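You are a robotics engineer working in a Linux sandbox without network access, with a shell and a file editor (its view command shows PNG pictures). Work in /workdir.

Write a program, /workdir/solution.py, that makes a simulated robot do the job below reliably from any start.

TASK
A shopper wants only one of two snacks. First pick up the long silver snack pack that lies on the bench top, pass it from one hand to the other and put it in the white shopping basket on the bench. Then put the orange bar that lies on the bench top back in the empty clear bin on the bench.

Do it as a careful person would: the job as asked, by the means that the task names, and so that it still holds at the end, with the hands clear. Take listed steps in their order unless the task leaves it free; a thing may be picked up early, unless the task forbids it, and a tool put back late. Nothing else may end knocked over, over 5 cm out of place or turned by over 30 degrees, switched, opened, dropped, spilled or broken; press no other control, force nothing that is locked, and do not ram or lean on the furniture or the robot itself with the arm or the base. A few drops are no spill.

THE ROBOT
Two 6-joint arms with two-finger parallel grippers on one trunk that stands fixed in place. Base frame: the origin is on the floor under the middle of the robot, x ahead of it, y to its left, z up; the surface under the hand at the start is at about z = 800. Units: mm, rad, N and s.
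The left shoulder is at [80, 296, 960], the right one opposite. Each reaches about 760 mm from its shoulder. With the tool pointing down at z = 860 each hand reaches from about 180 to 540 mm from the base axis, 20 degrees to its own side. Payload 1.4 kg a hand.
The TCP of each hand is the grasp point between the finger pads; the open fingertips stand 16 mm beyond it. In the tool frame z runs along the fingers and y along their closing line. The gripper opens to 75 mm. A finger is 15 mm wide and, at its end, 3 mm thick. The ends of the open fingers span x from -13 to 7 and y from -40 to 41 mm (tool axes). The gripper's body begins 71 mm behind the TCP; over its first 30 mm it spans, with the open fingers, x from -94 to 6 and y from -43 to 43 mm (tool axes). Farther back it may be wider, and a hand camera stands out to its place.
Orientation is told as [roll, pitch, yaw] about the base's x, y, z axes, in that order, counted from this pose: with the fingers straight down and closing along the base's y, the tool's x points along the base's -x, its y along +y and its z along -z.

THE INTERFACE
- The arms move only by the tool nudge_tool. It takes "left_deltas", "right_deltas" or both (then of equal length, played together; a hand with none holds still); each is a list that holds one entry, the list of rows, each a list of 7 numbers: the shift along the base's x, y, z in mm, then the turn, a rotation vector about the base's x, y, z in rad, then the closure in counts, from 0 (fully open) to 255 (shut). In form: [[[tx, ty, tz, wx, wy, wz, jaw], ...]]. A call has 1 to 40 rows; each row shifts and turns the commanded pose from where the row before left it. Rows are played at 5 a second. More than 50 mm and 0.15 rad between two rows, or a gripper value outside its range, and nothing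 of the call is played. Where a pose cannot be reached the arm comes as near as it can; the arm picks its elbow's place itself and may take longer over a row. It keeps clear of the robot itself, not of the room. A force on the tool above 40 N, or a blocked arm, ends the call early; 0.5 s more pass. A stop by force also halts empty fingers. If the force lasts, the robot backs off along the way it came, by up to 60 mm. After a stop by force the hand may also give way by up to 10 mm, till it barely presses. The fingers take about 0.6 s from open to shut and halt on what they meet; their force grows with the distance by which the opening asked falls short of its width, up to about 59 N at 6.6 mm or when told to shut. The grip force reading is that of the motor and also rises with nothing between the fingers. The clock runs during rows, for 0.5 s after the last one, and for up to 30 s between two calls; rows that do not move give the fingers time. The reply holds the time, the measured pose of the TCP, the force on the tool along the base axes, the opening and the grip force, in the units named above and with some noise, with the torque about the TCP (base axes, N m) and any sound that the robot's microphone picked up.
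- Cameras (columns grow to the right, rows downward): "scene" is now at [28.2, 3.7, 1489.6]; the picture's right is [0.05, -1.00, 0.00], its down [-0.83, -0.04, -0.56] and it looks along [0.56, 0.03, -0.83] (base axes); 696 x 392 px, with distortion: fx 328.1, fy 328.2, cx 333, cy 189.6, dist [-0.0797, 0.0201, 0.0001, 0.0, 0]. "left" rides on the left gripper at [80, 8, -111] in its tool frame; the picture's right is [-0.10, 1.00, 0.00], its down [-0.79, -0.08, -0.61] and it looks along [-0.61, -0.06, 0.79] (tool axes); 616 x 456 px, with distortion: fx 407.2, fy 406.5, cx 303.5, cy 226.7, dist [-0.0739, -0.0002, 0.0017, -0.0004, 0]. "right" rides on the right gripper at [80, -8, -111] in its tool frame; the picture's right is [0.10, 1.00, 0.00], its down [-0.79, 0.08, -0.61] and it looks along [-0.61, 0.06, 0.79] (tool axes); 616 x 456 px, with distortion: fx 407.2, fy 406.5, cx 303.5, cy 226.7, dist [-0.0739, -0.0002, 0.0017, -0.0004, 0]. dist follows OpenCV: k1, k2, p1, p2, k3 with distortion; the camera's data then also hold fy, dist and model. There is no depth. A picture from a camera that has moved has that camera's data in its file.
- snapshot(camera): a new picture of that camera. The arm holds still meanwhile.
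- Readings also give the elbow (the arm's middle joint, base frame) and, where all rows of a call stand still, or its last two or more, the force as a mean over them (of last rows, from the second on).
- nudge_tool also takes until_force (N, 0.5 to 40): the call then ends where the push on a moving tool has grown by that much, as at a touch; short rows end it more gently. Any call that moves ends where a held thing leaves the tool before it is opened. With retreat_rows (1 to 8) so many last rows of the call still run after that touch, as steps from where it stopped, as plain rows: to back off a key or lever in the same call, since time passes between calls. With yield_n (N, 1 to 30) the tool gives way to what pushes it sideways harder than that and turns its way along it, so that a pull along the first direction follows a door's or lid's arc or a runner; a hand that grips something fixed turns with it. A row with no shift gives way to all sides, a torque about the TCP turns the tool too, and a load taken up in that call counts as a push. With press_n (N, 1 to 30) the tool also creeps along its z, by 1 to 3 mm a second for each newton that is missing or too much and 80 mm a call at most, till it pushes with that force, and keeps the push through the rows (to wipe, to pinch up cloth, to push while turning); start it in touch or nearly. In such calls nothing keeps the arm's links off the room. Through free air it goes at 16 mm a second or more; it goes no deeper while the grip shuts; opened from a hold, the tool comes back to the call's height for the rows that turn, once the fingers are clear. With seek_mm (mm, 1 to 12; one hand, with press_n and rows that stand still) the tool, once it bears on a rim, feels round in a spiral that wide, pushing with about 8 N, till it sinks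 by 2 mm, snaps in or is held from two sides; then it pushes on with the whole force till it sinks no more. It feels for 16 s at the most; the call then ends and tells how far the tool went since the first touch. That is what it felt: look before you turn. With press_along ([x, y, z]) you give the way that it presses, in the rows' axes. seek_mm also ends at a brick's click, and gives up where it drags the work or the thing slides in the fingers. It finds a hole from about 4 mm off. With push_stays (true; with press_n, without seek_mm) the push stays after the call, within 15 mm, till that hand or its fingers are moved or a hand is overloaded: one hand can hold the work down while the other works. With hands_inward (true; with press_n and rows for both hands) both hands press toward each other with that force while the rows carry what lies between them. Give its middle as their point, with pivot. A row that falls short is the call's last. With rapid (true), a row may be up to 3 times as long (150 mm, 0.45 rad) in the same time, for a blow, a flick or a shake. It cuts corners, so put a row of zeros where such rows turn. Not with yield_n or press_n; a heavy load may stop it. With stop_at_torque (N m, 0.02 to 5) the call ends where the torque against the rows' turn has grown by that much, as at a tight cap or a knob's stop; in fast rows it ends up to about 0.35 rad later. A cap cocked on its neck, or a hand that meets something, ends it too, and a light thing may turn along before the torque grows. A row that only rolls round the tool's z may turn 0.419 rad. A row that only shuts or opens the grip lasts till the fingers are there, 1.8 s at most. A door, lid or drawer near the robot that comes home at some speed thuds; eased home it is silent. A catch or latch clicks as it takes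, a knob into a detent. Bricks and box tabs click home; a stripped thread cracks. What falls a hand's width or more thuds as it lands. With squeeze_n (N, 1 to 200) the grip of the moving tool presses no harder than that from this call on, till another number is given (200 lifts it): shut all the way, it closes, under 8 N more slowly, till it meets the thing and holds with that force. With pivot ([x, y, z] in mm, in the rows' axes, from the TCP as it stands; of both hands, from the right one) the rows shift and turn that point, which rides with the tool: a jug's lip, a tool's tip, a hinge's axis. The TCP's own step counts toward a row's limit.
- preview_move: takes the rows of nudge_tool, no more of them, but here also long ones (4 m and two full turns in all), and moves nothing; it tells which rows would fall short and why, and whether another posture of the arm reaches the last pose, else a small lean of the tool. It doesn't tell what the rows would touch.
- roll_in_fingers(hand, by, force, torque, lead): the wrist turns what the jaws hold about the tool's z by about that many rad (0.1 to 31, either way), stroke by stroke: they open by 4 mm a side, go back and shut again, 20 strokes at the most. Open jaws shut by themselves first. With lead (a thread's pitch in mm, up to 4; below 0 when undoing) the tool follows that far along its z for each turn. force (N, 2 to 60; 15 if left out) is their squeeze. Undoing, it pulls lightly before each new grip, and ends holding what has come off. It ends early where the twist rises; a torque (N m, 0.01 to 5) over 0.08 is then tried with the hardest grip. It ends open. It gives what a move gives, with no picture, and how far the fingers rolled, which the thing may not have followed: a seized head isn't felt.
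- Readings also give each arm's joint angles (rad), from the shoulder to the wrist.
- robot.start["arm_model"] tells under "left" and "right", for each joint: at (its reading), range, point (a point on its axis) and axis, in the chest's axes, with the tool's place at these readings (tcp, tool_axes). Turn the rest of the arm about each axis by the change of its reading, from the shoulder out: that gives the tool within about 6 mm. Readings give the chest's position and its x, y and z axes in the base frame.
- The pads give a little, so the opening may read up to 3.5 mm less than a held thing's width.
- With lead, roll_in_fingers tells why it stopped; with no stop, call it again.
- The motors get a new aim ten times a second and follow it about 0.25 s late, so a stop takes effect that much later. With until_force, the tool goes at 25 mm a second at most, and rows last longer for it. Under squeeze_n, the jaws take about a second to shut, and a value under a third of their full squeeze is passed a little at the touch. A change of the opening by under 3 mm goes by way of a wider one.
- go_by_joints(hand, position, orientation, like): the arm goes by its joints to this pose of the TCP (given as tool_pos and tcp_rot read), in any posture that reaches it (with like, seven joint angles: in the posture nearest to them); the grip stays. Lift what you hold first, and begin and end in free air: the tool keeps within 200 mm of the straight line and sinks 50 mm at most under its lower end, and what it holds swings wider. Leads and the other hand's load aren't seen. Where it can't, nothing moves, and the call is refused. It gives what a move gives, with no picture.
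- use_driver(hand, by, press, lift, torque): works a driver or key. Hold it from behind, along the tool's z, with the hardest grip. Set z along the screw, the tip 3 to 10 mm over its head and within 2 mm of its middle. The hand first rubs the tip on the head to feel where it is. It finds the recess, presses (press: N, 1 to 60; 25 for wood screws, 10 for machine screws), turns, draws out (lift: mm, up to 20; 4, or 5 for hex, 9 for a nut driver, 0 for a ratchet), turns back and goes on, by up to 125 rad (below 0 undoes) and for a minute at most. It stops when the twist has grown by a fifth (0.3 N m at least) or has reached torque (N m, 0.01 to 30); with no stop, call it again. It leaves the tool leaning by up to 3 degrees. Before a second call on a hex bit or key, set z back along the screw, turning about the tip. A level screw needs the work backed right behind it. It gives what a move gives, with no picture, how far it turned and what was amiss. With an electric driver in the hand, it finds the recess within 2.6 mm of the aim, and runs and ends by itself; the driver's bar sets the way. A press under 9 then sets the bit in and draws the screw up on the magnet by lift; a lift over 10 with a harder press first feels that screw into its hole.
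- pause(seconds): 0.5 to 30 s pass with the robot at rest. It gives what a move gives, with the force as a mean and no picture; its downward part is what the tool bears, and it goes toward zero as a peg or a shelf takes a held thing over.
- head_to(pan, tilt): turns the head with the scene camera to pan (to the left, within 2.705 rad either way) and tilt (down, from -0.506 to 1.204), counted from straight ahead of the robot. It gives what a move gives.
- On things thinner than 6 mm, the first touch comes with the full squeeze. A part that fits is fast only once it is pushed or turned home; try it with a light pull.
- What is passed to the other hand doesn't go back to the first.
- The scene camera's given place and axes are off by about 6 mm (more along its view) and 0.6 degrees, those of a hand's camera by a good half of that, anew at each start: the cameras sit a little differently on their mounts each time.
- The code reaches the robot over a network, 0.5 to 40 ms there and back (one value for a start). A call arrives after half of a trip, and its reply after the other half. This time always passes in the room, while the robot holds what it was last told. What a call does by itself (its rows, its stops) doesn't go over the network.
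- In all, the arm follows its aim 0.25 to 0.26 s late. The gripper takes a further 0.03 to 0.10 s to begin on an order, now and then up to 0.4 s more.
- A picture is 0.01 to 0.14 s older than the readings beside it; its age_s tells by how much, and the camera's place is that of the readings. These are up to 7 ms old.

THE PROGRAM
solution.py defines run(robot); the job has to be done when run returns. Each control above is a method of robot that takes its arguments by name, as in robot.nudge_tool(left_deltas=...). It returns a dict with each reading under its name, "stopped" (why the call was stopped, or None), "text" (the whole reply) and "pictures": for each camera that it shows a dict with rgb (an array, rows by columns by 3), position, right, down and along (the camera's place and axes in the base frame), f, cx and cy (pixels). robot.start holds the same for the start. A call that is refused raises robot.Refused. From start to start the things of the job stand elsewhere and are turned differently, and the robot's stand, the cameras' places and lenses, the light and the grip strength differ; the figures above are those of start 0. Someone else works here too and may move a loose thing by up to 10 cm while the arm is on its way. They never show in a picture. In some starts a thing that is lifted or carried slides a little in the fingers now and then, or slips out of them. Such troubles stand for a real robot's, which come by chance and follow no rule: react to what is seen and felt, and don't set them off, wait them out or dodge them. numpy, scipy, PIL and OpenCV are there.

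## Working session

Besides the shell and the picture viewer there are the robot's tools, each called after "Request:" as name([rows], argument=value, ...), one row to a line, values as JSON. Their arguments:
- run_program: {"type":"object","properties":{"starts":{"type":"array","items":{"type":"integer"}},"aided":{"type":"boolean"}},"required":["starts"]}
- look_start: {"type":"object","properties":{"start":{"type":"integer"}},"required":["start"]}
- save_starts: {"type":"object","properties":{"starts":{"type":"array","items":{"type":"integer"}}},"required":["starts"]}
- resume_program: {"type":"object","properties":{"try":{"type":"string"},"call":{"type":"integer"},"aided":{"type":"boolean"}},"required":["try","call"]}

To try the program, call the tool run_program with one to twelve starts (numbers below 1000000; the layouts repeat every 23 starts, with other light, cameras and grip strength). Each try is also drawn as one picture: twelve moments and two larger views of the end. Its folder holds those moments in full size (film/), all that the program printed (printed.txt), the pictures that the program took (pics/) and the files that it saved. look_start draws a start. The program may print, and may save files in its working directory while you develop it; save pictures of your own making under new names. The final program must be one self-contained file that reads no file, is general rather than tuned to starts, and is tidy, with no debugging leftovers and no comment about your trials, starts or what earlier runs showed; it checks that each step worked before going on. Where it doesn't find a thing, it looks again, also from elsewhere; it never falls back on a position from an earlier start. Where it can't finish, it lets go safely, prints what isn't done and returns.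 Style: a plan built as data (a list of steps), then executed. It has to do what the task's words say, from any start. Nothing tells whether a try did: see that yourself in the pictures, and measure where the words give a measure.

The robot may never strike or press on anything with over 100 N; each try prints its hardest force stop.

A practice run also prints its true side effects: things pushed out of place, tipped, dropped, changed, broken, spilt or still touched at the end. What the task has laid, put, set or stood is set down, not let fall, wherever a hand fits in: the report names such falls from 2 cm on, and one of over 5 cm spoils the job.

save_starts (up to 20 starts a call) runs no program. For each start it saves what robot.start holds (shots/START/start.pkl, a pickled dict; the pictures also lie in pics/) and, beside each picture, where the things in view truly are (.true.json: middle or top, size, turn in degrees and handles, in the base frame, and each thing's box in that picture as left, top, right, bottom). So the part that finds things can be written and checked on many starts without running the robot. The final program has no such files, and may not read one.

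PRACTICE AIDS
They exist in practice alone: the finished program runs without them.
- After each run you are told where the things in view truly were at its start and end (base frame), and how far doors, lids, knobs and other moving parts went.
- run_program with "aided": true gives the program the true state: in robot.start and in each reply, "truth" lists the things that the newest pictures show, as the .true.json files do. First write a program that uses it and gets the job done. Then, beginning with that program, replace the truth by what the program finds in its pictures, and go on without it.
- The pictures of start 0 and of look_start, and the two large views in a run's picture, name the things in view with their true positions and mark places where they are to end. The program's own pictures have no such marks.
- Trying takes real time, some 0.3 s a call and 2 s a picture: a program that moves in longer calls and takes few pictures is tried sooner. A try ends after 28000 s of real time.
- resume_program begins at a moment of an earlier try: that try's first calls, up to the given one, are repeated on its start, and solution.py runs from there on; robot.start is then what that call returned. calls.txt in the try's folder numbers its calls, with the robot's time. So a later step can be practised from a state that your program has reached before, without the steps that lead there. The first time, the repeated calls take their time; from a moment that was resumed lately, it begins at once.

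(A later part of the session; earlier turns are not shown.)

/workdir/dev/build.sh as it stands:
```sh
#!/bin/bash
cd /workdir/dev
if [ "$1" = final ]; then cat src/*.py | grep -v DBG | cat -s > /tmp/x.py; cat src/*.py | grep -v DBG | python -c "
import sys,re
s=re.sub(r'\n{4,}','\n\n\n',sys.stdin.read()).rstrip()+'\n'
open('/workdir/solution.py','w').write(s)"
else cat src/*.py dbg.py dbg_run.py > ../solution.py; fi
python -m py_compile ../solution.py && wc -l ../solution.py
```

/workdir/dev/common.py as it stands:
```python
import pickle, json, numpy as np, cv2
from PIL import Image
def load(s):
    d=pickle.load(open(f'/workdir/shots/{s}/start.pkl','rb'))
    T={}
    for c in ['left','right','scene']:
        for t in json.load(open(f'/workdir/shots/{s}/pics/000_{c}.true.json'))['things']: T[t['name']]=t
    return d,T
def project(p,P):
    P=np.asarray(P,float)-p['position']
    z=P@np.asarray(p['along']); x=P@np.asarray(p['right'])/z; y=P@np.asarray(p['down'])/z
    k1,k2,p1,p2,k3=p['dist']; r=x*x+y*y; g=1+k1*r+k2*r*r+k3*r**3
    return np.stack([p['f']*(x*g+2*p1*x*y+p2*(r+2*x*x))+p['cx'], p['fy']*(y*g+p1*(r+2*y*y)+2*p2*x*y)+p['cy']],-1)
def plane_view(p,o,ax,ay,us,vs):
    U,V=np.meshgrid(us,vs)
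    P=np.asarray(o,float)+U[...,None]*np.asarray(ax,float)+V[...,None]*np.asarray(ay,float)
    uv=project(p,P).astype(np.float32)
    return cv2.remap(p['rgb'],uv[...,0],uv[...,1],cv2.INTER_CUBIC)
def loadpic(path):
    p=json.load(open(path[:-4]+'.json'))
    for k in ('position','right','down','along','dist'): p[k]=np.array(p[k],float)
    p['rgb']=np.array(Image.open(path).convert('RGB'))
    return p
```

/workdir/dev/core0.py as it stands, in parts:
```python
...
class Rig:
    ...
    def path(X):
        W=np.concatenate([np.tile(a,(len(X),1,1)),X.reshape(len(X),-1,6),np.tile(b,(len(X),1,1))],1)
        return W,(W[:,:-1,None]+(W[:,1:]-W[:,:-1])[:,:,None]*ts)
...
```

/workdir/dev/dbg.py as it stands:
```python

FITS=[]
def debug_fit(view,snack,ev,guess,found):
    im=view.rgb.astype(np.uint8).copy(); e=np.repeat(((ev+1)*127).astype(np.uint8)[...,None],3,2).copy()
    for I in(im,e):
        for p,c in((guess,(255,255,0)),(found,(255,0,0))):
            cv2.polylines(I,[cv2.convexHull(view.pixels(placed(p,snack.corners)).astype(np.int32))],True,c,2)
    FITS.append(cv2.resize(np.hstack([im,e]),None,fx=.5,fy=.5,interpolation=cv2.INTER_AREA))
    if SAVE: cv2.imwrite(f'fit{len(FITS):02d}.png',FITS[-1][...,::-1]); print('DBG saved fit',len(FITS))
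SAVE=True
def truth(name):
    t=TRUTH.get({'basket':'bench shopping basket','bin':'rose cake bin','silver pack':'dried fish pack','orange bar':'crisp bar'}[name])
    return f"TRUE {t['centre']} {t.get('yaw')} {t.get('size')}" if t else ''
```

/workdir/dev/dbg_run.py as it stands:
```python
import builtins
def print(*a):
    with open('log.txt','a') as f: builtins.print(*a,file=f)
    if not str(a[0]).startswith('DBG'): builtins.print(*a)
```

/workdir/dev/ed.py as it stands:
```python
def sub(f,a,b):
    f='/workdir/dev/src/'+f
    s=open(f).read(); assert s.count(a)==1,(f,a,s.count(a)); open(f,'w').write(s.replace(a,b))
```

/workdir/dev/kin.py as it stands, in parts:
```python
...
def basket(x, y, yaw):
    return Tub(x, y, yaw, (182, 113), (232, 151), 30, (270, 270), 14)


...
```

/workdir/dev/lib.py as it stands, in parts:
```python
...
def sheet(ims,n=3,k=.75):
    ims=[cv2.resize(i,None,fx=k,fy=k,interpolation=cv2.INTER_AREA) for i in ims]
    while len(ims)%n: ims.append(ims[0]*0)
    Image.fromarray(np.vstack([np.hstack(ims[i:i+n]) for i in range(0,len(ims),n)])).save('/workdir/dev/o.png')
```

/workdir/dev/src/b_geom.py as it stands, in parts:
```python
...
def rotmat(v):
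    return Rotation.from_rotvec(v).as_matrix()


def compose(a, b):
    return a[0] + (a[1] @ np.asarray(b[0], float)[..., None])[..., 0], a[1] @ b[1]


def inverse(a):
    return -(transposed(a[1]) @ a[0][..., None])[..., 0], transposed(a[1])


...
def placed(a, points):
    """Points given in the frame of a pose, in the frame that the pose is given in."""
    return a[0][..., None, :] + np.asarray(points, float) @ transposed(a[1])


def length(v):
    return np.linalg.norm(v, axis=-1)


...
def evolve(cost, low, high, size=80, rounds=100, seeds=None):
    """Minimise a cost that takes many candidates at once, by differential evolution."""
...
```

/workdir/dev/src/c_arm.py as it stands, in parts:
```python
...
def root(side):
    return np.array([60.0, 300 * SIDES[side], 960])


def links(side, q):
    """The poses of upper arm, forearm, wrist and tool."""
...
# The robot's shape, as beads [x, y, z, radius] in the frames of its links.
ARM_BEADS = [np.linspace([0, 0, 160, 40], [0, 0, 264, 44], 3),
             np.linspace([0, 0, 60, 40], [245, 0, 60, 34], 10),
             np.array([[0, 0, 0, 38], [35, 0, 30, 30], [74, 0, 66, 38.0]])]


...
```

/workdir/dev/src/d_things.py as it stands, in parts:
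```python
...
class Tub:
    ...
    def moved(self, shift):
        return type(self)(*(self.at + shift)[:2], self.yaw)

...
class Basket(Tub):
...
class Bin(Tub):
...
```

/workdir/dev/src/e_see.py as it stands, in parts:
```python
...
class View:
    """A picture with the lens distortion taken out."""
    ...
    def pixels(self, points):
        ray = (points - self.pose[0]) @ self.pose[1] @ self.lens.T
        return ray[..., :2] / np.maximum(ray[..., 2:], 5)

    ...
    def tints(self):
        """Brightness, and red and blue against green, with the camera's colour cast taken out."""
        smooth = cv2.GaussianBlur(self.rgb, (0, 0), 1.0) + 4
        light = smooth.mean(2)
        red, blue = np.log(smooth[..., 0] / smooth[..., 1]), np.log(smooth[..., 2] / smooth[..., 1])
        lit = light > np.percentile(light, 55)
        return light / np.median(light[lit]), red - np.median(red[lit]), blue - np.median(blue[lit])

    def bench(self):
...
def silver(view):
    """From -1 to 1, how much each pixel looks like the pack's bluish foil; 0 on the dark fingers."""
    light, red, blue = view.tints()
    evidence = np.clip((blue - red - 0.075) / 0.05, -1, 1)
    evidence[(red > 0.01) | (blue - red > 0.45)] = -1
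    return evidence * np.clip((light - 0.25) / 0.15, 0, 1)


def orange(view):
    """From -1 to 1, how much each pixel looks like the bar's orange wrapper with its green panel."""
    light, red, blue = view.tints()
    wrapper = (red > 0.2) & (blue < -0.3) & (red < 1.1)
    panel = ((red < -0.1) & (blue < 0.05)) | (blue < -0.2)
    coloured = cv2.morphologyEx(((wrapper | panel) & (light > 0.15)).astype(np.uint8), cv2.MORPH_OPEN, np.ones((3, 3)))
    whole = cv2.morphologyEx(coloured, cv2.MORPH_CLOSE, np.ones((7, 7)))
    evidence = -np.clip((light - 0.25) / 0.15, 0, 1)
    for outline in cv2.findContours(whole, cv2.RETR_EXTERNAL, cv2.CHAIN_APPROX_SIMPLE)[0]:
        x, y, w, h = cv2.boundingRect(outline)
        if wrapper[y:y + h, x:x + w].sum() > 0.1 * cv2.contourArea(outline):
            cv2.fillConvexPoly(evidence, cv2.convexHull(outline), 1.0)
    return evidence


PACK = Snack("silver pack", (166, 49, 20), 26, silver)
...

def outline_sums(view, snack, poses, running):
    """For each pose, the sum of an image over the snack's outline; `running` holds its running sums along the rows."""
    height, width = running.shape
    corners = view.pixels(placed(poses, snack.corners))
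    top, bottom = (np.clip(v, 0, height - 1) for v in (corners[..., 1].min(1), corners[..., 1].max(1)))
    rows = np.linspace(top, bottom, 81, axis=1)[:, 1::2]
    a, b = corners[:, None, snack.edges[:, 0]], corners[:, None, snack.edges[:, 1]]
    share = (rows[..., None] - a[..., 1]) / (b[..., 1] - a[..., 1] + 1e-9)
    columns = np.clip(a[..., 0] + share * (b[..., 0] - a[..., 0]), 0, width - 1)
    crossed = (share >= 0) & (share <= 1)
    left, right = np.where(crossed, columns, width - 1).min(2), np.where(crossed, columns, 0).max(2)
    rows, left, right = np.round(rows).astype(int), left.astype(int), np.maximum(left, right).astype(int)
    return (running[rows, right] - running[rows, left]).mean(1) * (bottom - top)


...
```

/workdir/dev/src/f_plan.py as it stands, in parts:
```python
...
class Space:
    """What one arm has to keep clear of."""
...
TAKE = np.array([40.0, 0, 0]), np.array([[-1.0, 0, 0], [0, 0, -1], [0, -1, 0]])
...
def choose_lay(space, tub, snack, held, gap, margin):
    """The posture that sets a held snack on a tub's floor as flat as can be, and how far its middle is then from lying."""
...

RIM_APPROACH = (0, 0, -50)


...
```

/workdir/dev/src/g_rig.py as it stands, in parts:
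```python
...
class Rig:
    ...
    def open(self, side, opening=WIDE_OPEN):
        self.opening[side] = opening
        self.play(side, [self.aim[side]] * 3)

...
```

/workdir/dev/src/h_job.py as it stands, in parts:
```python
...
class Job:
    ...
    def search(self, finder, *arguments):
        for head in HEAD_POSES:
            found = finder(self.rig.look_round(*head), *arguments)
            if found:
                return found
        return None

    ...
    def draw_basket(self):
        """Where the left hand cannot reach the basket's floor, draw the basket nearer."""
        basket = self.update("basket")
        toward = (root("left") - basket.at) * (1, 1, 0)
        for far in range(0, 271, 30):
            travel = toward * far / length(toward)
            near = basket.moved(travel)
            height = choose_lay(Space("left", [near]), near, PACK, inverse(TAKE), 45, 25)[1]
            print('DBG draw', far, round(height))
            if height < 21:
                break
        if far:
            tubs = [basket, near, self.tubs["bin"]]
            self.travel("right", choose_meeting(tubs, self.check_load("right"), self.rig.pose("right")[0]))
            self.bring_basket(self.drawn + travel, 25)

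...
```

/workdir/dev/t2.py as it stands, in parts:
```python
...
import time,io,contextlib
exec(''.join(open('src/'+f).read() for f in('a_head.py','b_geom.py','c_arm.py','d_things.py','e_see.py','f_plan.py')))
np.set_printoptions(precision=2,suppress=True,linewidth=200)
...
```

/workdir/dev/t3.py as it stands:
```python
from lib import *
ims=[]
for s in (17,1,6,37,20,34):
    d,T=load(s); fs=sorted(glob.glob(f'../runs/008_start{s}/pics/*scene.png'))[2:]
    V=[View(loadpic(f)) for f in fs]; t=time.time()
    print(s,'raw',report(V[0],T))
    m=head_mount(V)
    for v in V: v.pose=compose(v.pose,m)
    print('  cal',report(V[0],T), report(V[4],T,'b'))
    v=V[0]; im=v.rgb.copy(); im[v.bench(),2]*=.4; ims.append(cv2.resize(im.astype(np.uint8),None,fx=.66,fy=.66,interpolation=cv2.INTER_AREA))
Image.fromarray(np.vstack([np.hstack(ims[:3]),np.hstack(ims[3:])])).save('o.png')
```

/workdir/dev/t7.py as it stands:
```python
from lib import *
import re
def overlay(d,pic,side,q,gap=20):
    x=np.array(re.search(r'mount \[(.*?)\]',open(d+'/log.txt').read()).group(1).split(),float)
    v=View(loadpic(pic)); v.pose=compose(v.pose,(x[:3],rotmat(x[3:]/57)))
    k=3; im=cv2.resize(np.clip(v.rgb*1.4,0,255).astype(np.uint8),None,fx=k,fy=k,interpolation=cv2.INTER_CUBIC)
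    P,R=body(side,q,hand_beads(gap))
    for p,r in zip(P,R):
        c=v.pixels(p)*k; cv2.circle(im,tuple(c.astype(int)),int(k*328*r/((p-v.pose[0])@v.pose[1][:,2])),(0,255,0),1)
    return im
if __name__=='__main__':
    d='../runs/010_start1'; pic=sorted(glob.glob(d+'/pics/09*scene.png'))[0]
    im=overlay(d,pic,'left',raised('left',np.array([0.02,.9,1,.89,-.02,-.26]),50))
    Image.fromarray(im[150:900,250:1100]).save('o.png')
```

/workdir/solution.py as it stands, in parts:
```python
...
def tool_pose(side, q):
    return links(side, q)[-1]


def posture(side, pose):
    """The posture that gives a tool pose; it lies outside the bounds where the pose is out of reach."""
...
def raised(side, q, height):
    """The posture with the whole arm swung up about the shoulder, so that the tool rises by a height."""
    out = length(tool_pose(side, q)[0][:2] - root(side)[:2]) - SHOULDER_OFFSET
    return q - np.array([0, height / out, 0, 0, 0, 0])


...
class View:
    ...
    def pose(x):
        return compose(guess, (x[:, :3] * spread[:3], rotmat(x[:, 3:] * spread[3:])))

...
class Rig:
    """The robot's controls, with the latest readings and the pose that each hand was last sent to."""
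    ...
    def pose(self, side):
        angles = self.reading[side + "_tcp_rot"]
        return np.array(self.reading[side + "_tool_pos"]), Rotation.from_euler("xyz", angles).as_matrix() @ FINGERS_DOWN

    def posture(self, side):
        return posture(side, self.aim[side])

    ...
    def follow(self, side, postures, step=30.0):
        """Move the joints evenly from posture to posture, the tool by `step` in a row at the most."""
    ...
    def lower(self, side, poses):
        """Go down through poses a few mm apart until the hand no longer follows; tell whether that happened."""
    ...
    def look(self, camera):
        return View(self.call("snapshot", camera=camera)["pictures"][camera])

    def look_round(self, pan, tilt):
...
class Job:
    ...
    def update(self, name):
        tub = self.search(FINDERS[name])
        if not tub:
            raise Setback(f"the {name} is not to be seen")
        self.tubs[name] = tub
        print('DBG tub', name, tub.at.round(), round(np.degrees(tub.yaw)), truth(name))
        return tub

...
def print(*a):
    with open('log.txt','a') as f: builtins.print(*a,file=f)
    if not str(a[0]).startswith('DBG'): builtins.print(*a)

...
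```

Request:
run_program(starts=[3,26], aided=true)

```text
start 3: the program ran to its end; ended at 230 s after 176 calls; force stops 0; side effects: none; picture: runs/011_start3/film.png
truly, at the start (base frame, mm): dried fish pack middle [360.0, 0.0, 810.0], turned -90.0 degrees; bench shopping basket middle [726.0, 315.0, 935.0], turned 0.0 degrees; crisp bar middle [360.0, -220.0, 814.0], turned -90.0 degrees; rose cake bin middle [688.0, -169.0, 862.0], turned -92.0 degrees; calculator middle [350.0, -500.0, 810.0], turned -90.0 degrees; bags key middle [592.0, -468.0, 880.0], slid to -0.0 (shut 0.0, open 3.0); left basket handle middle [517.0, 316.0, 1077.0], turned to -0.0 degrees (shut 0.0, open 120.0); crackers key middle [592.0, -517.0, 880.0], slid to -0.0 (shut 0.0, open 3.0); second bench drawer middle [490.0, 204.0, 564.0], slid to 0.0 (shut 0.0, open 455.0); price scale middle [761.0, -590.0, 992.0], turned -90.0 degrees
truly, at the end (base frame, mm): dried fish pack middle [360.0, 0.0, 810.0], turned -90.0 degrees; bench shopping basket middle [727.0, 319.0, 935.0], turned 2.0 degrees; crisp bar middle [360.0, -220.0, 814.0], turned -90.0 degrees; rose cake bin middle [688.0, -169.0, 862.0], turned -92.0 degrees; calculator middle [350.0, -500.0, 810.0], turned -90.0 degrees; left basket handle middle [517.0, 313.0, 1077.0], turned to -0.0 degrees (shut 0.0, open 120.0); bars key middle [592.0, -418.0, 880.0], slid to -0.0 (shut 0.0, open 3.0); bags key middle [592.0, -468.0, 880.0], slid to -0.0 (shut 0.0, open 3.0); crackers key middle [592.0, -517.0, 880.0], slid to -0.0 (shut 0.0, open 3.0); tare key middle [592.0, -567.0, 880.0], slid to -0.0 (shut 0.0, open 3.0); print key middle [592.0, -616.0, 880.0], slid to -0.0 (shut 0.0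, open 3.0); right carton flap middle [435.0, 745.0, 1214.0], turned to 12.0 degrees (shut 0.0, open 270.0)
truly, parts that move: bags key slides from 0 (shut) to 3 (open) mm: -0 at the start, -0 to -0 on the way, -0 at the end; left basket handle turns from 0 (shut) to 120 (open) degrees: -0 at the start, -0 to 0.7 on the way, -0 at the end; crackers key slides from 0 (shut) to 3 (open) mm: -0 at the start, -0 to -0 on the way, -0 at the end; second bench drawer slides from 0 (shut) to 455 (open) mm: 0 at the start, 0 to 0 on the way, 0 at the end; right carton flap turns from 0 (shut) to 270 (open) degrees: 12 at the start, 12 to 12 on the way, 12 at the end; bars key slides from 0 (shut) to 3 (open) mm: -0 at the start, -0 to -0 on the way, -0 at the end; tare key slides from 0 (shut) to 3 (open) mm: -0 at the start, -0 to -0 on the way, -0 at the end; print key slides from 0 (shut) to 3 (open) mm: -0 at the start, -0 to -0 on the way, -0 at the end
150 [ 0.15  1.19  0.01  0.5  -0.3   0.  ] [175.   0. -52.] []
190 [ 0.15  0.92  0.67  0.5  -0.3   0.  ] [169.   1.   9.] []
230 [ 0.15  0.74  0.99  0.5  -0.3   0.  ] [199.  -0.   9.] []
skip 55 [ 0.15  0.99  0.23  0.9  -0.3   0.  ]
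80 [ 0.15  0.9   0.63  0.9  -0.3   0.  ] [56. -0. -0.] [647.8 338.8 897.7] ['the left forearm leant on something, up to 5 N']
110 [ 0.15  0.8   0.94  0.9  -0.3   0.  ] [66. -1.  4.] [581.9 329.4 832.4] []

start 26: the program ran to its end; ended at 232 s after 178 calls; force stops 0; side effects: none; picture: runs/011_start26/film.png
truly, at the start (base frame, mm): dried fish pack middle [360.0, 0.0, 810.0], turned -90.0 degrees; bench shopping basket middle [726.0, 315.0, 935.0], turned 0.0 degrees; crisp bar middle [360.0, -220.0, 814.0], turned -90.0 degrees; rose cake bin middle [688.0, -169.0, 862.0], turned -92.0 degrees; calculator middle [350.0, -500.0, 810.0], turned -90.0 degrees; bags key middle [592.0, -468.0, 880.0], slid to -0.0 (shut 0.0, open 3.0); left basket handle middle [517.0, 316.0, 1077.0], turned to -0.0 degrees (shut 0.0, open 120.0); second bench drawer middle [490.0, 204.0, 564.0], slid to 0.0 (shut 0.0, open 455.0); price scale middle [761.0, -590.0, 992.0], turned -90.0 degrees
truly, at the end (base frame, mm): dried fish pack middle [360.0, 0.0, 810.0], turned -90.0 degrees; bench shopping basket middle [725.0, 317.0, 935.0], turned 0.0 degrees; crisp bar middle [360.0, -220.0, 814.0], turned -90.0 degrees; rose cake bin middle [688.0, -169.0, 862.0], turned -92.0 degrees; calculator middle [350.0, -500.0, 810.0], turned -90.0 degrees; left basket handle middle [515.0, 316.0, 1077.0], turned to -0.0 degrees (shut 0.0, open 120.0); bars key middle [592.0, -418.0, 880.0], slid to -0.0 (shut 0.0, open 3.0); bags key middle [592.0, -468.0, 880.0], slid to -0.0 (shut 0.0, open 3.0); crackers key middle [592.0, -517.0, 880.0], slid to -0.0 (shut 0.0, open 3.0); tare key middle [592.0, -567.0, 880.0], slid to -0.0 (shut 0.0, open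 3.0); print key middle [592.0, -616.0, 880.0], slid to -0.0 (shut 0.0, open 3.0); right carton flap middle [435.0, 745.0, 1214.0], turned to 12.0 degrees (shut 0.0, open 270.0)
truly, parts that move: bags key slides from 0 (shut) to 3 (open) mm: -0 at the start, -0 to -0 on the way, -0 at the end; left basket handle turns from 0 (shut) to 120 (open) degrees: -0 at the start, -0 to 0.3 on the way, -0 at the end; second bench drawer slides from 0 (shut) to 455 (open) mm: 0 at the start, 0 to 0 on the way, 0 at the end; right carton flap turns from 0 (shut) to 270 (open) degrees: 12 at the start, 12 to 12 on the way, 12 at the end; bars key slides from 0 (shut) to 3 (open) mm: -0 at the start, -0 to -0 on the way, -0 at the end; crackers key slides from 0 (shut) to 3 (open) mm: -0 at the start, -0 to -0 on the way, -0 at the end; tare key slides from 0 (shut) to 3 (open) mm: -0 at the start, -0 to -0 on the way, -0 at the end; print key slides from 0 (shut) to 3 (open) mm: -0 at the start, -0 to -0 on the way, -0 at the end
150 [ 0.15  1.17  0.04  0.5  -0.3   0.  ] [174.  -0. -50.] []
190 [ 0.15  0.91  0.68  0.5  -0.3   0.  ] [170.  -0.   9.] ['the left forearm leant on something, up to 4 N']
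230 [ 0.15  0.74  1.    0.5  -0.3   0.  ] [199.   1.   9.] ['the left forearm leant on something, up to 5 N']
skip 55 [ 0.15  0.97  0.3   0.9  -0.3   0.  ]
80 [ 0.15  0.89  0.68  0.9  -0.3   0.  ] [54.  0. -0.] [636.8 337.9 878.7] ['the left forearm leant on something, up to 8 N']
110 [ 0.15  0.78  0.97  0.9  -0.3   0.  ] [70. -1. -1.] [575.1 329.6 832.2] []
```

```bash
cd /workdir/dev; sed -n 76,82p ../runs/010_start1/calls.txt; cat > x2.py <<'E'

def run(robot):
    robot.start.update(robot.pause(seconds=.5))
    rig=Rig(robot); rig.opening['left']=0
    for q in ([0.02,.9,1,.6,-.3,-.26],[0.02,.9,1,.89,-.02,-.26]):
        q=np.array(q)
        rig.follow('left',[raised('left',q,50)],10); rig.follow('left',[raised('left',q,24)],6)
        rig.lower('left',[tool_pose('left',raised('left',q,h)) for h in range(20,-60,-4)])
        print(posture('left',rig.pose('left')).round(3).tolist(),rig.pose('left')[0],[l for l in rig.reading['text'].split('\n') if 'leant' in l])
        rig.look_round(.5,.9); rig.look('left')
        rig.follow('left',[raised('left',q,50)],10)
    print(rig.reading['text'])
E
./build.sh; cat x2.py >> ../solution.py
```

```text
76 108.5 s snapshot
77 119.8 s nudge_tool
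78 123.4 s nudge_tool
79 123.4 s snapshot
80 123.6 s snapshot
81 125.5 s nudge_tool
82 126.3 s nudge_tool
1060 ../solution.py
```

Request:
resume_program(try="010_start1", call=80, aided=true)

```text
start 1: the program ran to its end; ended at 152 s after 29 calls; force stops 0; side effects: bench basket was pushed out of place; fish stick is still touched; picture: runs/012_start1/film.png
truly, at the start (base frame, mm): dried fish pack middle [410.0, -50.0, 810.0], turned -90.0 degrees; bench shopping basket middle [774.0, 279.0, 935.0], turned 34.0 degrees; crisp bar middle [410.0, -270.0, 814.0], turned -90.0 degrees; rose cake bin middle [771.0, -215.0, 862.0], turned -104.0 degrees; calculator middle [400.0, -550.0, 810.0], turned -90.0 degrees; left basket handle middle [601.0, 161.0, 1077.0], turned to -0.0 degrees (shut 0.0, open 120.0); second bench drawer middle [540.0, 154.0, 564.0], slid to 0.0 (shut 0.0, open 455.0)
truly, at the end (base frame, mm): dried fish pack middle [540.0, 282.0, 866.0], turned -8.0 degrees; bench shopping basket middle [625.0, 287.0, 935.0], turned 36.0 degrees; crisp bar middle [410.0, -270.0, 814.0], turned -90.0 degrees; rose cake bin middle [771.0, -215.0, 862.0], turned -104.0 degrees; left basket handle middle [455.0, 164.0, 1077.0], turned to -0.0 degrees (shut 0.0, open 120.0); calculator middle [400.0, -550.0, 810.0], turned -90.0 degrees; right basket handle middle [795.0, 409.0, 1077.0], turned to -0.0 degrees (shut 0.0, open 120.0); second bench drawer middle [540.0, 154.0, 564.0], slid to 0.0 (shut 0.0, open 455.0); bars key middle [642.0, -468.0, 880.0], slid to -0.0 (shut 0.0, open 3.0); bags key middle [642.0, -518.0, 880.0], slid to -0.0 (shut 0.0, open 3.0); crackers key middle [642.0, -567.0, 880.0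], slid to -0.0 (shut 0.0, open 3.0)
truly, parts that move: left basket handle turns from 0 (shut) to 120 (open) degrees: -0 at the start, -0 to -0 on the way, -0 at the end; second bench drawer slides from 0 (shut) to 455 (open) mm: 0 at the start, 0 to 0 on the way, 0 at the end; right basket handle turns from 0 (shut) to 120 (open) degrees: -0 at the start, -0 to -0 on the way, -0 at the end; bars key slides from 0 (shut) to 3 (open) mm: -0 at the start, -0 to -0 on the way, -0 at the end; bags key slides from 0 (shut) to 3 (open) mm: -0 at the start, -0 to -0 on the way, -0 at the end; crackers key slides from 0 (shut) to 3 (open) mm: -0 at the start, -0 to -0 on the way, -0 at the end
[0.019, 0.875, 0.987, 0.605, -0.293, -0.264] [645.9 252.2 910.1] ['the left forearm leant on something, up to 6 N']
[0.021, 0.882, 0.994, 0.899, -0.018, -0.263] [582.2 296.7 872.1] ['the left forearm leant on something, up to 11 N']
time_s: 151.8
left_tool_pos: [585.8, 297.8, 897.2]
left_tcp_rot: [-0.129, -0.394, 0.309]
left_wrist_force: [1.5, -0.4, -1.8]
left_moment: [0.03, -0.03, 0.01]
left_finger_gap: 19.6
left_finger_force: 16.7
left_joint angles: [-0.023, 0.836, 0.0, 0.988, 0.904, 1.555, 0.264]
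left_elbow: [276.0, 304.9, 1137.0]
right_tool_pos: [252.5, -402.6, 1012.5]
right_tcp_rot: [0.002, -0.445, -0.491]
right_wrist_force: [0.2, 0.8, -0.9]
right_moment: [0.04, -0.05, 0.02]
right_finger_gap: 74.9
right_finger_force: 0.0
right_joint angles: [-0.49, -0.442, 0.0, 2.056, 1.084, 1.569, 0.0]
right_elbow: [-22.1, -255.9, 1199.0]
left joints allow a turn about the tool's z of: [2.269, -1.745]
the left forearm leant on something, up to 11 N
chest position: [-0.1, -0.1, 960.1]
chest axes: [[1.0, 0.0, 0.0], [0.0, 1.0, 0.0], [0.0, 0.0, 1.0]]
head pan, tilt: [0.499, 0.899]
```

```bash
cd /workdir/dev; cat > t8.py <<'E'
from t7 import *
B=Basket(625,287,np.radians(36))
for q in ([0.019, 0.875, 0.987, 0.605, -0.293, -0.264],[0.021, 0.882, 0.994, 0.899, -0.018, -0.263]):
    q=np.array(q); xs=np.arange(-240,1,20.)
    r=B.at+np.c_[xs,0*xs+163,0*xs+277]@B.axes.T
    print(np.c_[xs,placed(inverse(links('left',q)[1]),r)].round().T)
import shutil; shutil.copy('../runs/010_start1/log.txt','../runs/012_start1/log.txt')
d='../runs/012_start1'; pic=sorted(glob.glob(d+'/pics/*scene.png'))[-1]
im=overlay(d,pic,'left',q)
a=np.array(Image.open('../runs/010_start1/pics/088_scene.png').convert('RGB'))[50:220,130:340]
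sheet([im[100:700,600:1300],cv2.resize(np.clip(a*1.4,0,255).astype(np.uint8),(700,600),interpolation=cv2.INTER_CUBIC)],2,1)
E
python t8.py
```

```text
[[-240. -220. -200. -180. -160. -140. -120. -100.  -80.  -60.  -40.  -20.    0.]
 [  65.   80.   96.  112.  128.  143.  159.  175.  190.  206.  222.  238.  253.]
 [ -27.  -16.   -5.    7.   18.   30.   41.   53.   64.   76.   87.   98.  110.]
 [ -35.  -30.  -26.  -21.  -16.  -12.   -7.   -2.    3.    7.   12.   17.   21.]]
[[-240. -220. -200. -180. -160. -140. -120. -100.  -80.  -60.  -40.  -20.    0.]
 [  64.   79.   95.  111.  126.  142.  158.  173.  189.  205.  220.  236.  252.]
 [ -28.  -17.   -5.    6.   18.   29.   41.   52.   63.   75.   86.   98.  109.]
 [ -33.  -28.  -23.  -18.  -13.   -9.   -4.    1.    6.   11.   16.   21.   26.]]
```

View /workdir/dev/o.png

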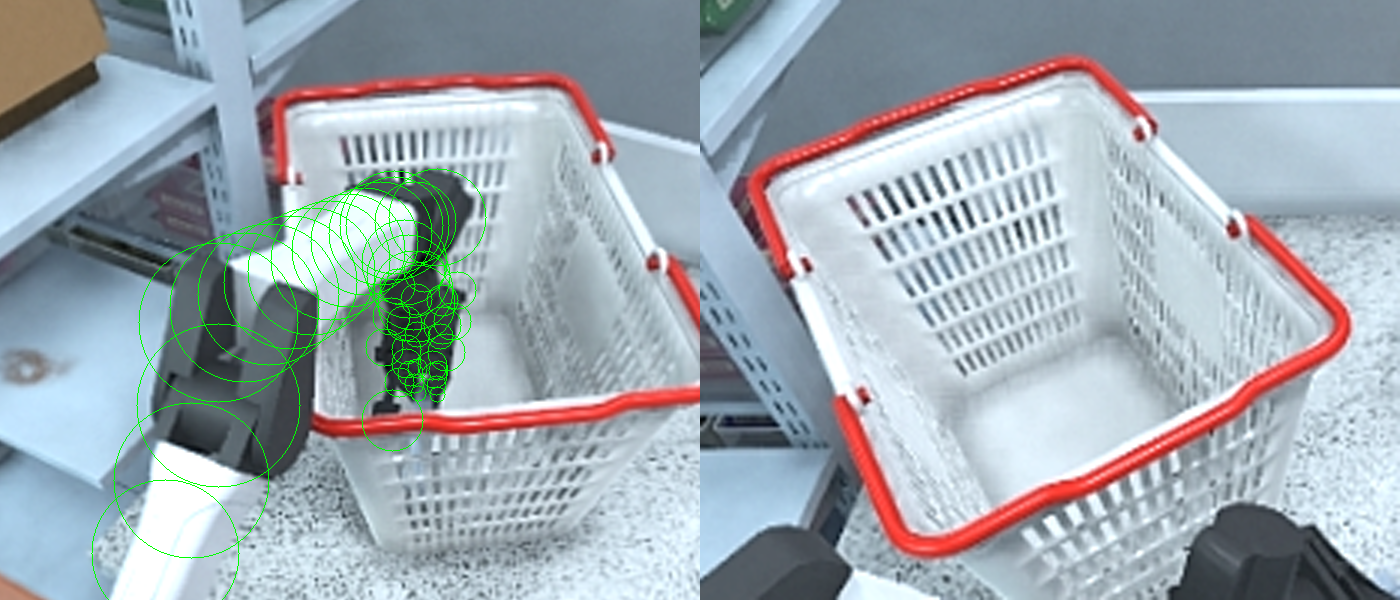

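```bash
cd /workdir/dev; python - <<'E'
from ed import sub
sub('c_arm.py','''ARM_BEADS = [np.linspace([0, 0, 160, 40], [0, 0, 264, 44], 3),
             np.linspace([0, 0, 60, 40], [245, 0, 60, 34], 10),
             np.array([[0, 0, 0, 38], [35, 0, 30, 30], [74, 0, 66, 38.0]])]
''','''ARM_BEADS = [np.linspace([0, 0, 160, 40], [0, 0, 264, 42], 3),
             np.array([[x, y, min(0.6 * x, 36), 23] for x in range(0, 251, 25) for y in (-26, 26)]),
             np.array([[0, 0, 0, 38], [35, 0, 30, 30], [74, 0, 66, 38.0]])]
''')
E
cat > t9.py <<'E'
from lib import *
for s in range(23):
    d,T=load(s); b=T['bench shopping basket']; B=Basket(*b['centre'][:2],np.radians(b['yaw'])); n=T['rose cake bin']; N=Bin(*n['centre'][:2],np.radians(n['yaw']+90)); px=T['dried fish pack']['centre'][0]
    toward=(root('left')-B.at)*(1,1,0); o=[]; t=time.time()
    for far in range(0,301,30):
        near=B.moved(toward*far/length(toward)); h=choose_lay(Space('left',[near]),near,PACK,inverse(TAKE),45,25)[1]; o.append(round(h))
        if h<16: break
    c=near.at+np.array([(a*182,b*113,0) for a in(-1,1) for b in (-1,1)])@near.axes.T
    print(s,o,'far',far,'x',round(near.at[0]),'edge',px-135,'overhang',round(px-135-c[:,0].min()),round(time.time()-t,1))
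E
python t9.py
python - <<'E'
import sys; sys.path.insert(0,'/workdir/dev')
from lib import *
v=View(loadpic(glob.glob('/workdir/runs/010_start1/pics/10[0-4]*left.png')[0])); l,r,b=v.tints()
for x,y in((230,20),(240,50),(255,70),(300,60),(280,100),(400,100),(150,330)): print(x,y,l[y-3:y+4,x-3:x+4].mean().round(2),r[y-3:y+4,x-3:x+4].mean().round(2),b[y-3:y+4,x-3:x+4].mean().round(2))
E
```

```text
0 [42, 32, 22, 15] far 90 x 509 edge 225.0 overhang -78 1.1
1 [140, 117, 98, 76, 52, 39, 32, 31, 29, 17, 21] far 300 x 474 edge 275.0 overhang 15 2.9
2 [136, 99, 83, 70, 57, 41, 26, 15] far 210 x 496 edge 225.0 overhang -139 2.2
3 [82, 70, 57, 41, 27, 14] far 150 x 576 edge 225.0 overhang -169 1.6
4 [95, 80, 72, 53, 36, 17, 13] far 180 x 556 edge 275.0 overhang -97 2.5
5 [85, 60, 38, 34, 15] far 120 x 578 edge 275.0 overhang -89 2.3
6 [98, 84, 72, 59, 37, 21, 17, 13] far 210 x 540 edge 325.0 overhang -10 2.5
7 [170, 128, 99, 85, 71, 59, 45, 26, 15] far 240 x 513 edge 325.0 overhang -17 3.1
8 [103, 94, 71, 49, 28, 18, 25, 25, 28, 21, 29] far 300 x 442 edge 275.0 overhang 47 5.1
9 [66, 50, 37, 23, 15] far 120 x 499 edge 275.0 overhang -63 2.3
10 [34, 14] far 30 x 584 edge 275.0 overhang -108 0.5
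11 [90, 75, 64, 47, 30, 14] far 150 x 581 edge 275.0 overhang -124 1.6
12 [101, 88, 76, 57, 39, 22, 13] far 180 x 574 edge 275.0 overhang -94 1.9
13 [70, 58, 40, 29, 15] far 120 x 506 edge 225.0 overhang -112 1.5
14 [68, 46, 27, 25, 14] far 120 x 556 edge 225.0 overhang -122 1.3
15 [108, 93, 79, 52, 39, 28, 24, 19, 15] far 240 x 489 edge 325.0 overhang 36 2.4
16 [90, 76, 65, 49, 36, 22, 15] far 180 x 498 edge 275.0 overhang -59 1.9
17 [13] far 0 x 515 edge 225.0 overhang -90 0.3
18 [50, 37, 15] far 60 x 528 edge 275.0 overhang -104 0.8
19 [196, 160, 120, 99, 85, 72, 60, 44, 24, 15] far 270 x 520 edge 275.0 overhang -65 2.9
20 [38, 24, 15] far 60 x 492 edge 275.0 overhang -104 0.8
21 [75, 58, 45, 27, 18, 13] far 150 x 535 edge 275.0 overhang -77 1.6
22 [96, 76, 53, 39, 33, 26, 14] far 180 x 525 edge 375.0 overhang 59 1.8
230 20 0.9 0.03 -0.19
240 50 0.87 0.03 -0.2
255 70 0.91 0.02 -0.19
300 60 0.86 -0.09 0.09
280 100 1.08 -0.08 0.09
400 100 1.17 0.0 0.0
150 330 0.26 -0.0 0.02
```

```bash
cd /workdir/dev; python - <<'E'
from ed import sub
s=open('src/e_see.py').read()
i=s.index('def outline_sums'); 
s=s[:i]+'''def outline_sums(view, corners, edges, running):
    """For each set of corners, the sum of an image over their outline, and its area.

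    `running` holds the image's running sums along its rows.
    """
    height, width = running.shape
    corners = view.pixels(corners)
    top, bottom = (np.clip(v, 0, height - 1) for v in (corners[..., 1].min(1), corners[..., 1].max(1)))
    rows = np.linspace(top, bottom, 121, axis=1)[:, 1::2]
    a, b = corners[:, None, edges[:, 0]], corners[:, None, edges[:, 1]]
    share = (rows[..., None] - a[..., 1]) / (b[..., 1] - a[..., 1] + 1e-9)
    columns = np.clip(a[..., 0] + share * (b[..., 0] - a[..., 0]), 0, width - 1)
    crossed = (share >= 0) & (share <= 1)
    left, right = np.where(crossed, columns, width - 1).min(2), np.where(crossed, columns, 0).max(2)
    rows, left, right = np.round(rows).astype(int), left.astype(int), np.maximum(left, right).astype(int)
    return np.array([running[rows, right] - running[rows, left], right - left]).mean(2) * (bottom - top)


def fit_snack(view, snack, guess, spread):
    """The snack's pose from its outline in a hand camera's picture, or None.

    `spread` tells how far the guess may be off along and about the snack's own axes.
    """
    evidence = snack.colour(view)
    running = np.cumsum(evidence, 1)
    swollen = snack.corners * (1 + 12 / np.array(snack.size))

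    def pose(x):
        return compose(guess, (x[:, :3] * spread[:3], rotmat(x[:, 3:] * spread[3:])))

    def means(x):
        inner, outer = (outline_sums(view, placed(pose(x), c), snack.edges, running) for c in (snack.corners, swollen))
        return [total / (area + 200) for total, area in (inner, outer - inner)]

    x, _ = evolve(lambda x: (x ** 2).sum(1) - 70 * np.subtract(*means(x)),
                  np.full(6, -3.5), np.full(6, 3.5), 48, 45, np.random.default_rng(0).normal(0, 1.2, (500, 6)))
    found = pose(x[None])
    within, around = means(x[None])
    print('DBG fit', (x * spread).round(2), around[0].round(2), within[0].round(2))
    debug_fit(view, snack, evidence, guess, (found[0][0], found[1][0]), spread)  # DBG
    return (found[0][0], found[1][0]) if within[0] > 0.5 and within[0] - around[0] > 0.9 else None


'''
open('src/e_see.py','w').write(s)
sub('e_see.py','''    """From -1 to 1, how much each pixel looks like the pack's bluish foil; 0 on the dark fingers."""
    light, red, blue = view.tints()
    evidence = np.clip((blue - red - 0.075) / 0.05, -1, 1)
    evidence[(red > 0.01) | (blue - red > 0.45)] = -1
    return evidence * np.clip((light - 0.25) / 0.15, 0, 1)
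''','''    """From -1 to 1, how much each pixel looks like the pack's bluish foil or the buff panel on its back."""
    light, red, blue = view.tints()
    evidence = np.clip((blue - red - 0.075) / 0.05, -1, 1)
    evidence[(red > 0.01) | (blue - red > 0.45)] = -1
    evidence[(np.abs(red - 0.04) < 0.06) & (np.abs(blue + 0.25) < 0.12)] = 0.7
    return (evidence + 0.4) * np.clip((light - 0.25) / 0.15, 0, 1) - 0.4
''')
sub('e_see.py','''    evidence = -np.clip((light - 0.25) / 0.15, 0, 1)
''','''    evidence = np.full_like(light, -1)
''')
s=open('dbg.py').read().replace('guess,found):','guess,found,spread=None):').replace("print('DBG saved fit',len(FITS))","np.savez_compressed(f'fit{len(FITS):02d}.npz',rgb=view.rgb.astype(np.uint8),lens=view.lens,p=view.pose[0],R=view.pose[1],gp=guess[0],gR=guess[1],spread=spread,pack=snack is PACK)")
open('dbg.py','w').write(s)
E
cat > t10.py <<'E'
from lib import *
import re
for d in sorted(glob.glob('../runs/010_start*')):
    fs=sorted(glob.glob(d+'/pics/*right.png'))[3:7]; fs=[fs[0],fs[2],fs[3]]
    l=[l for l in open(d+'/log.txt') if 'held' in l][0]; held=np.array(re.search(r'\[(.*?)\]',l).group(1).split(),float),Rotation.from_matrix(np.array(eval(re.search(r'\[\[.*?\]\]',l).group(0))).T).as_matrix()
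    cam=np.array([80.,-8,-111]),Rotation.from_matrix(np.array([[.1,1,0],[-.79,.08,-.61],[-.61,.06,.79]]).T).as_matrix()
    for f in fs:
        v=View(loadpic(f)); tool=compose(v.pose,inverse(cam)); t=time.time()
        fit_snack(v,PACK,compose(tool,held),np.array([8,2,8,.04,.16,.04]))
print(time.time()-t)
sheet(FITS,3,.8)
E
python t10.py
```

```text
DBG fit [ 0.65  0.19  2.91 -0.01 -0.   -0.  ] -0.81 0.86
DBG fit [ 5.77 -0.47 -2.97 -0.01 -0.05  0.01] -0.48 0.56
DBG fit [ 1.2   0.2   2.23  0.   -0.    0.  ] -0.9 0.78
DBG fit [0.19 0.45 2.1  0.01 0.   0.  ] -0.83 0.86
DBG fit [-2.56  0.52  3.67  0.02  0.02 -0.  ] -0.34 0.63
DBG fit [ 4.23  0.29 -1.36  0.   -0.04  0.01] -0.34 0.7
DBG fit [-1.9   1.32  1.89  0.01 -0.01  0.01] -0.83 0.85
DBG fit [-1.98  1.58  1.71  0.01 -0.    0.01] -0.49 0.75
DBG fit [-0.81  1.44  1.67  0.01 -0.    0.01] -0.8 0.87
DBG fit [-0.36  0.78  0.86 -0.01  0.    0.01] -0.88 0.87
DBG fit [-0.44  0.64  1.72 -0.01 -0.    0.01] -0.82 0.82
DBG fit [-0.68  0.71  1.61 -0.02  0.    0.  ] -0.87 0.85
DBG fit [-1.78  1.12  0.71  0.01  0.    0.01] -0.79 0.84
DBG fit [-0.99  0.61 -0.81  0.01  0.02  0.01] -0.84 0.63
DBG fit [-0.57  0.77 -1.27 -0.    0.01  0.01] -0.85 0.81
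DBG fit [-1.45  0.32  1.29  0.    0.   -0.  ] -0.81 0.8
DBG fit [ 5.08  0.05 -4.28  0.01  0.01  0.02] -0.17 0.77
DBG fit [-2.23  0.32 -2.93  0.04  0.12  0.01] -0.45 0.52
0.15602517127990723
```

View /workdir/dev/o.png

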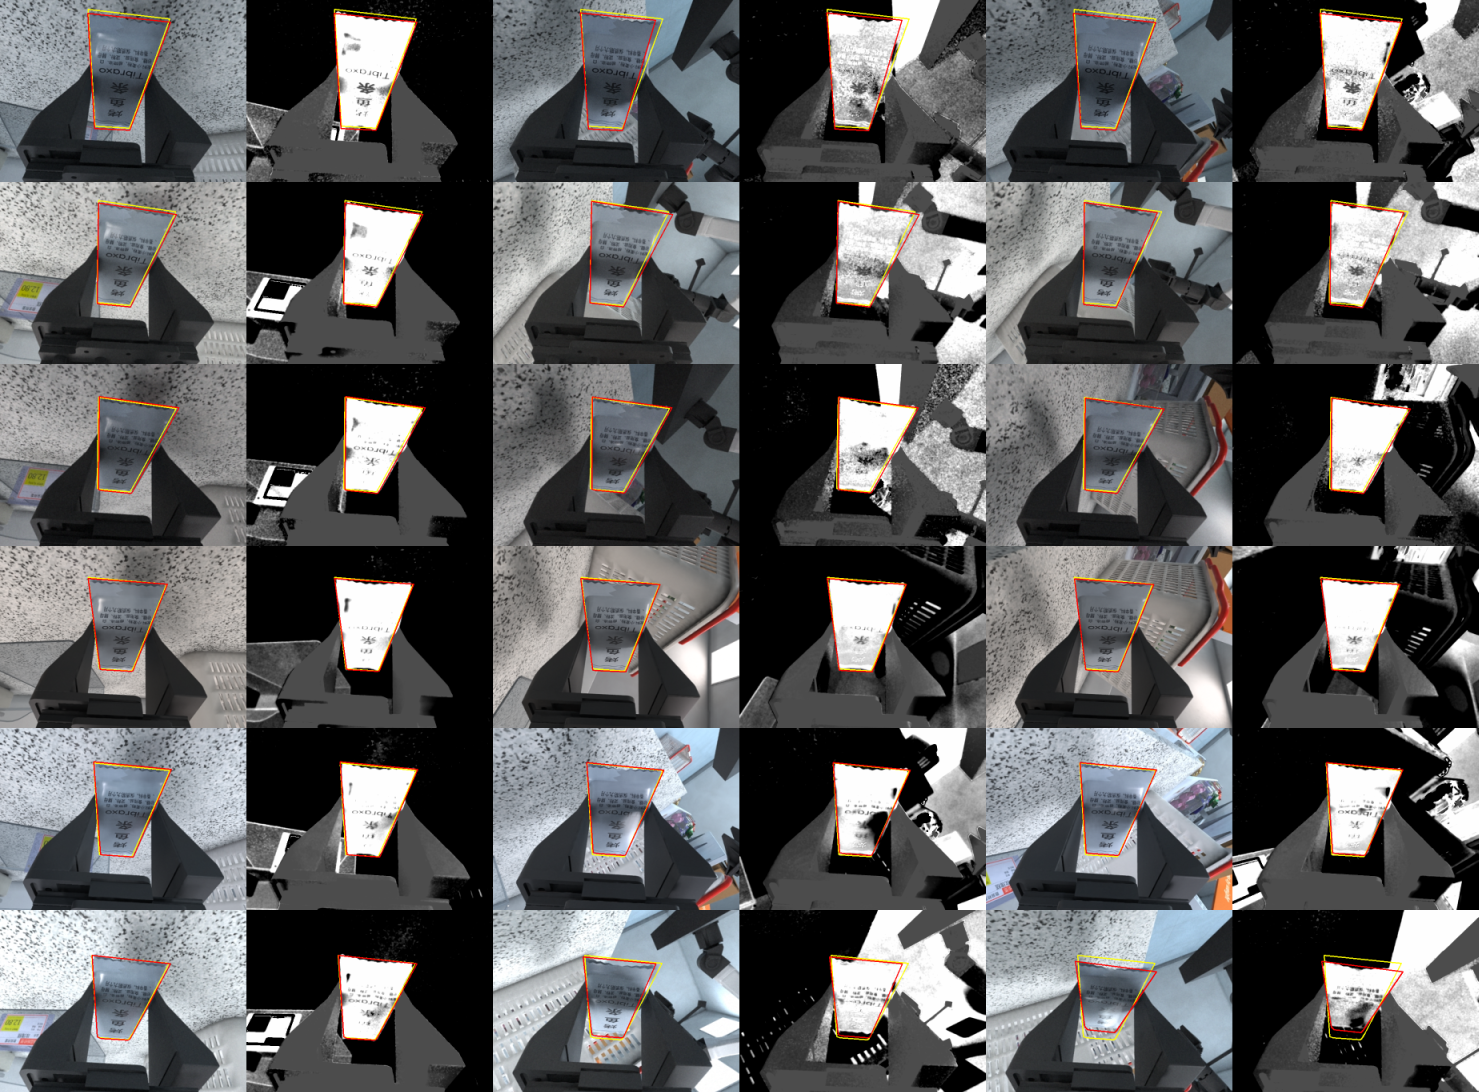

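```bash
cd /workdir/dev; python - <<'E'
from ed import sub
sub('e_see.py','''        return light / np.median(light[lit]), red - np.median(red[lit]), blue - np.median(blue[lit])
''','''        low, high = np.percentile((blue - red)[lit], (20, 40))  # The floor and the shelves are bluish, so take the warmer greys.
        grey = lit & (blue - red >= low) & (blue - red <= high)
        return light / np.median(light[lit]), red - np.median(red[grey]), blue - np.median(blue[grey])
''')
sub('e_see.py','(blue - red - 0.075)','(blue - red - 0.085)')
sub('h_job.py','''        toward = (root("left") - basket.at) * (1, 1, 0)
        for far in range(0, 271, 30):
            travel = toward * far / length(toward)
            near = basket.moved(travel)
            height = choose_lay(Space("left", [near]), near, PACK, inverse(TAKE), 45, 25)[1]
            print('DBG draw', far, round(height))
            if height < 21:
                break
        if far:
            tubs = [basket, near, self.tubs["bin"]]
''','''        travel = choose_draw(basket, inverse(TAKE), 45, 25)
        if length(travel):
            tubs = [basket, basket.moved(travel), self.tubs["bin"]]
''')
sub('f_plan.py','''RIM_APPROACH = (0, 0, -50)
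''','''def choose_draw(basket, held, gap, margin):
    """How far to draw the basket toward the left shoulder, so that the left hand reaches its floor."""
    toward = (root("left") - basket.at) * (1, 1, 0)
    costs = {}
    for far in range(0, 301, 30):
        near = basket.moved(toward * far / length(toward))
        height = choose_lay(Space("left", [near]), near, PACK, held, gap, margin)[1]
        costs[far] = height + 0.07 * far + (5 if far else 0)
        if height < 16 or length(toward) - far < 460:
            break
    print('DBG draw', min(costs, key=costs.get), round(min(costs.values())))
    return toward * min(costs, key=costs.get) / length(toward)


RIM_APPROACH = (0, 0, -50)
''')
E
python t3.py | grep cal; python t10.py | awk '{printf "%s/%s ", $(NF-1),$NF}'; ./build.sh
```

```text
  cal  basket [ 0. -1.] 0 bin [-1.  1.] 1 | [-4.  0.] 0 | [-4.  0.] 0[0.09, 1.69, 1.762]  basket [ 1. -1.] 0[]
  cal  basket [0. 0.] 0 bin [-1.  0.] 0 | [-2.  2.] 0 | [-2.  2.] 0[0.105, 1.527, 1.707]  basket [ 0. -0.] 0[]
  cal  basket [6. 4.] -0 bin [2. 3.] 1 | [0. 4.] 0 | [-1.  5.] -5[0.096, 1.603, 1.734]  basket [6. 2.] -0[]
  cal  basket [3. 1.] -1 bin [1. 0.] 0 | [0. 0.] 0 | [-4.  0.] 0[0.102, 1.594, 1.753]  basket [4. 1.] -1[]
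  cal  basket [1. 3.] 0 bin [-2. -1.] 0 | [-2.  6.] 0 | [-6.  2.] 0[0.076, 1.335, 1.747]  basket [1. 2.] 0[]
  cal  basket [1. 0.] -0 bin [ 0. -0.] 0 | [-2.  0.] 0 | [-6.  4.] 0[0.107, 1.262, 1.71]  basket [ 1. -0.] -0[]
-0.83/0.84 -0.4/0.79 -0.89/0.82 -0.83/0.84 -0.33/0.65 -0.32/0.73 -0.84/0.83 -0.47/0.77 -0.8/0.86 -0.89/0.85 -0.83/0.8 -0.88/0.83 -0.81/0.82 -0.84/0.62 -0.85/0.81 -0.82/0.8 -0.12/0.8 -0.45/0.55 0.09218382835388184/0.09218382835388184 1075 ../solution.py
```

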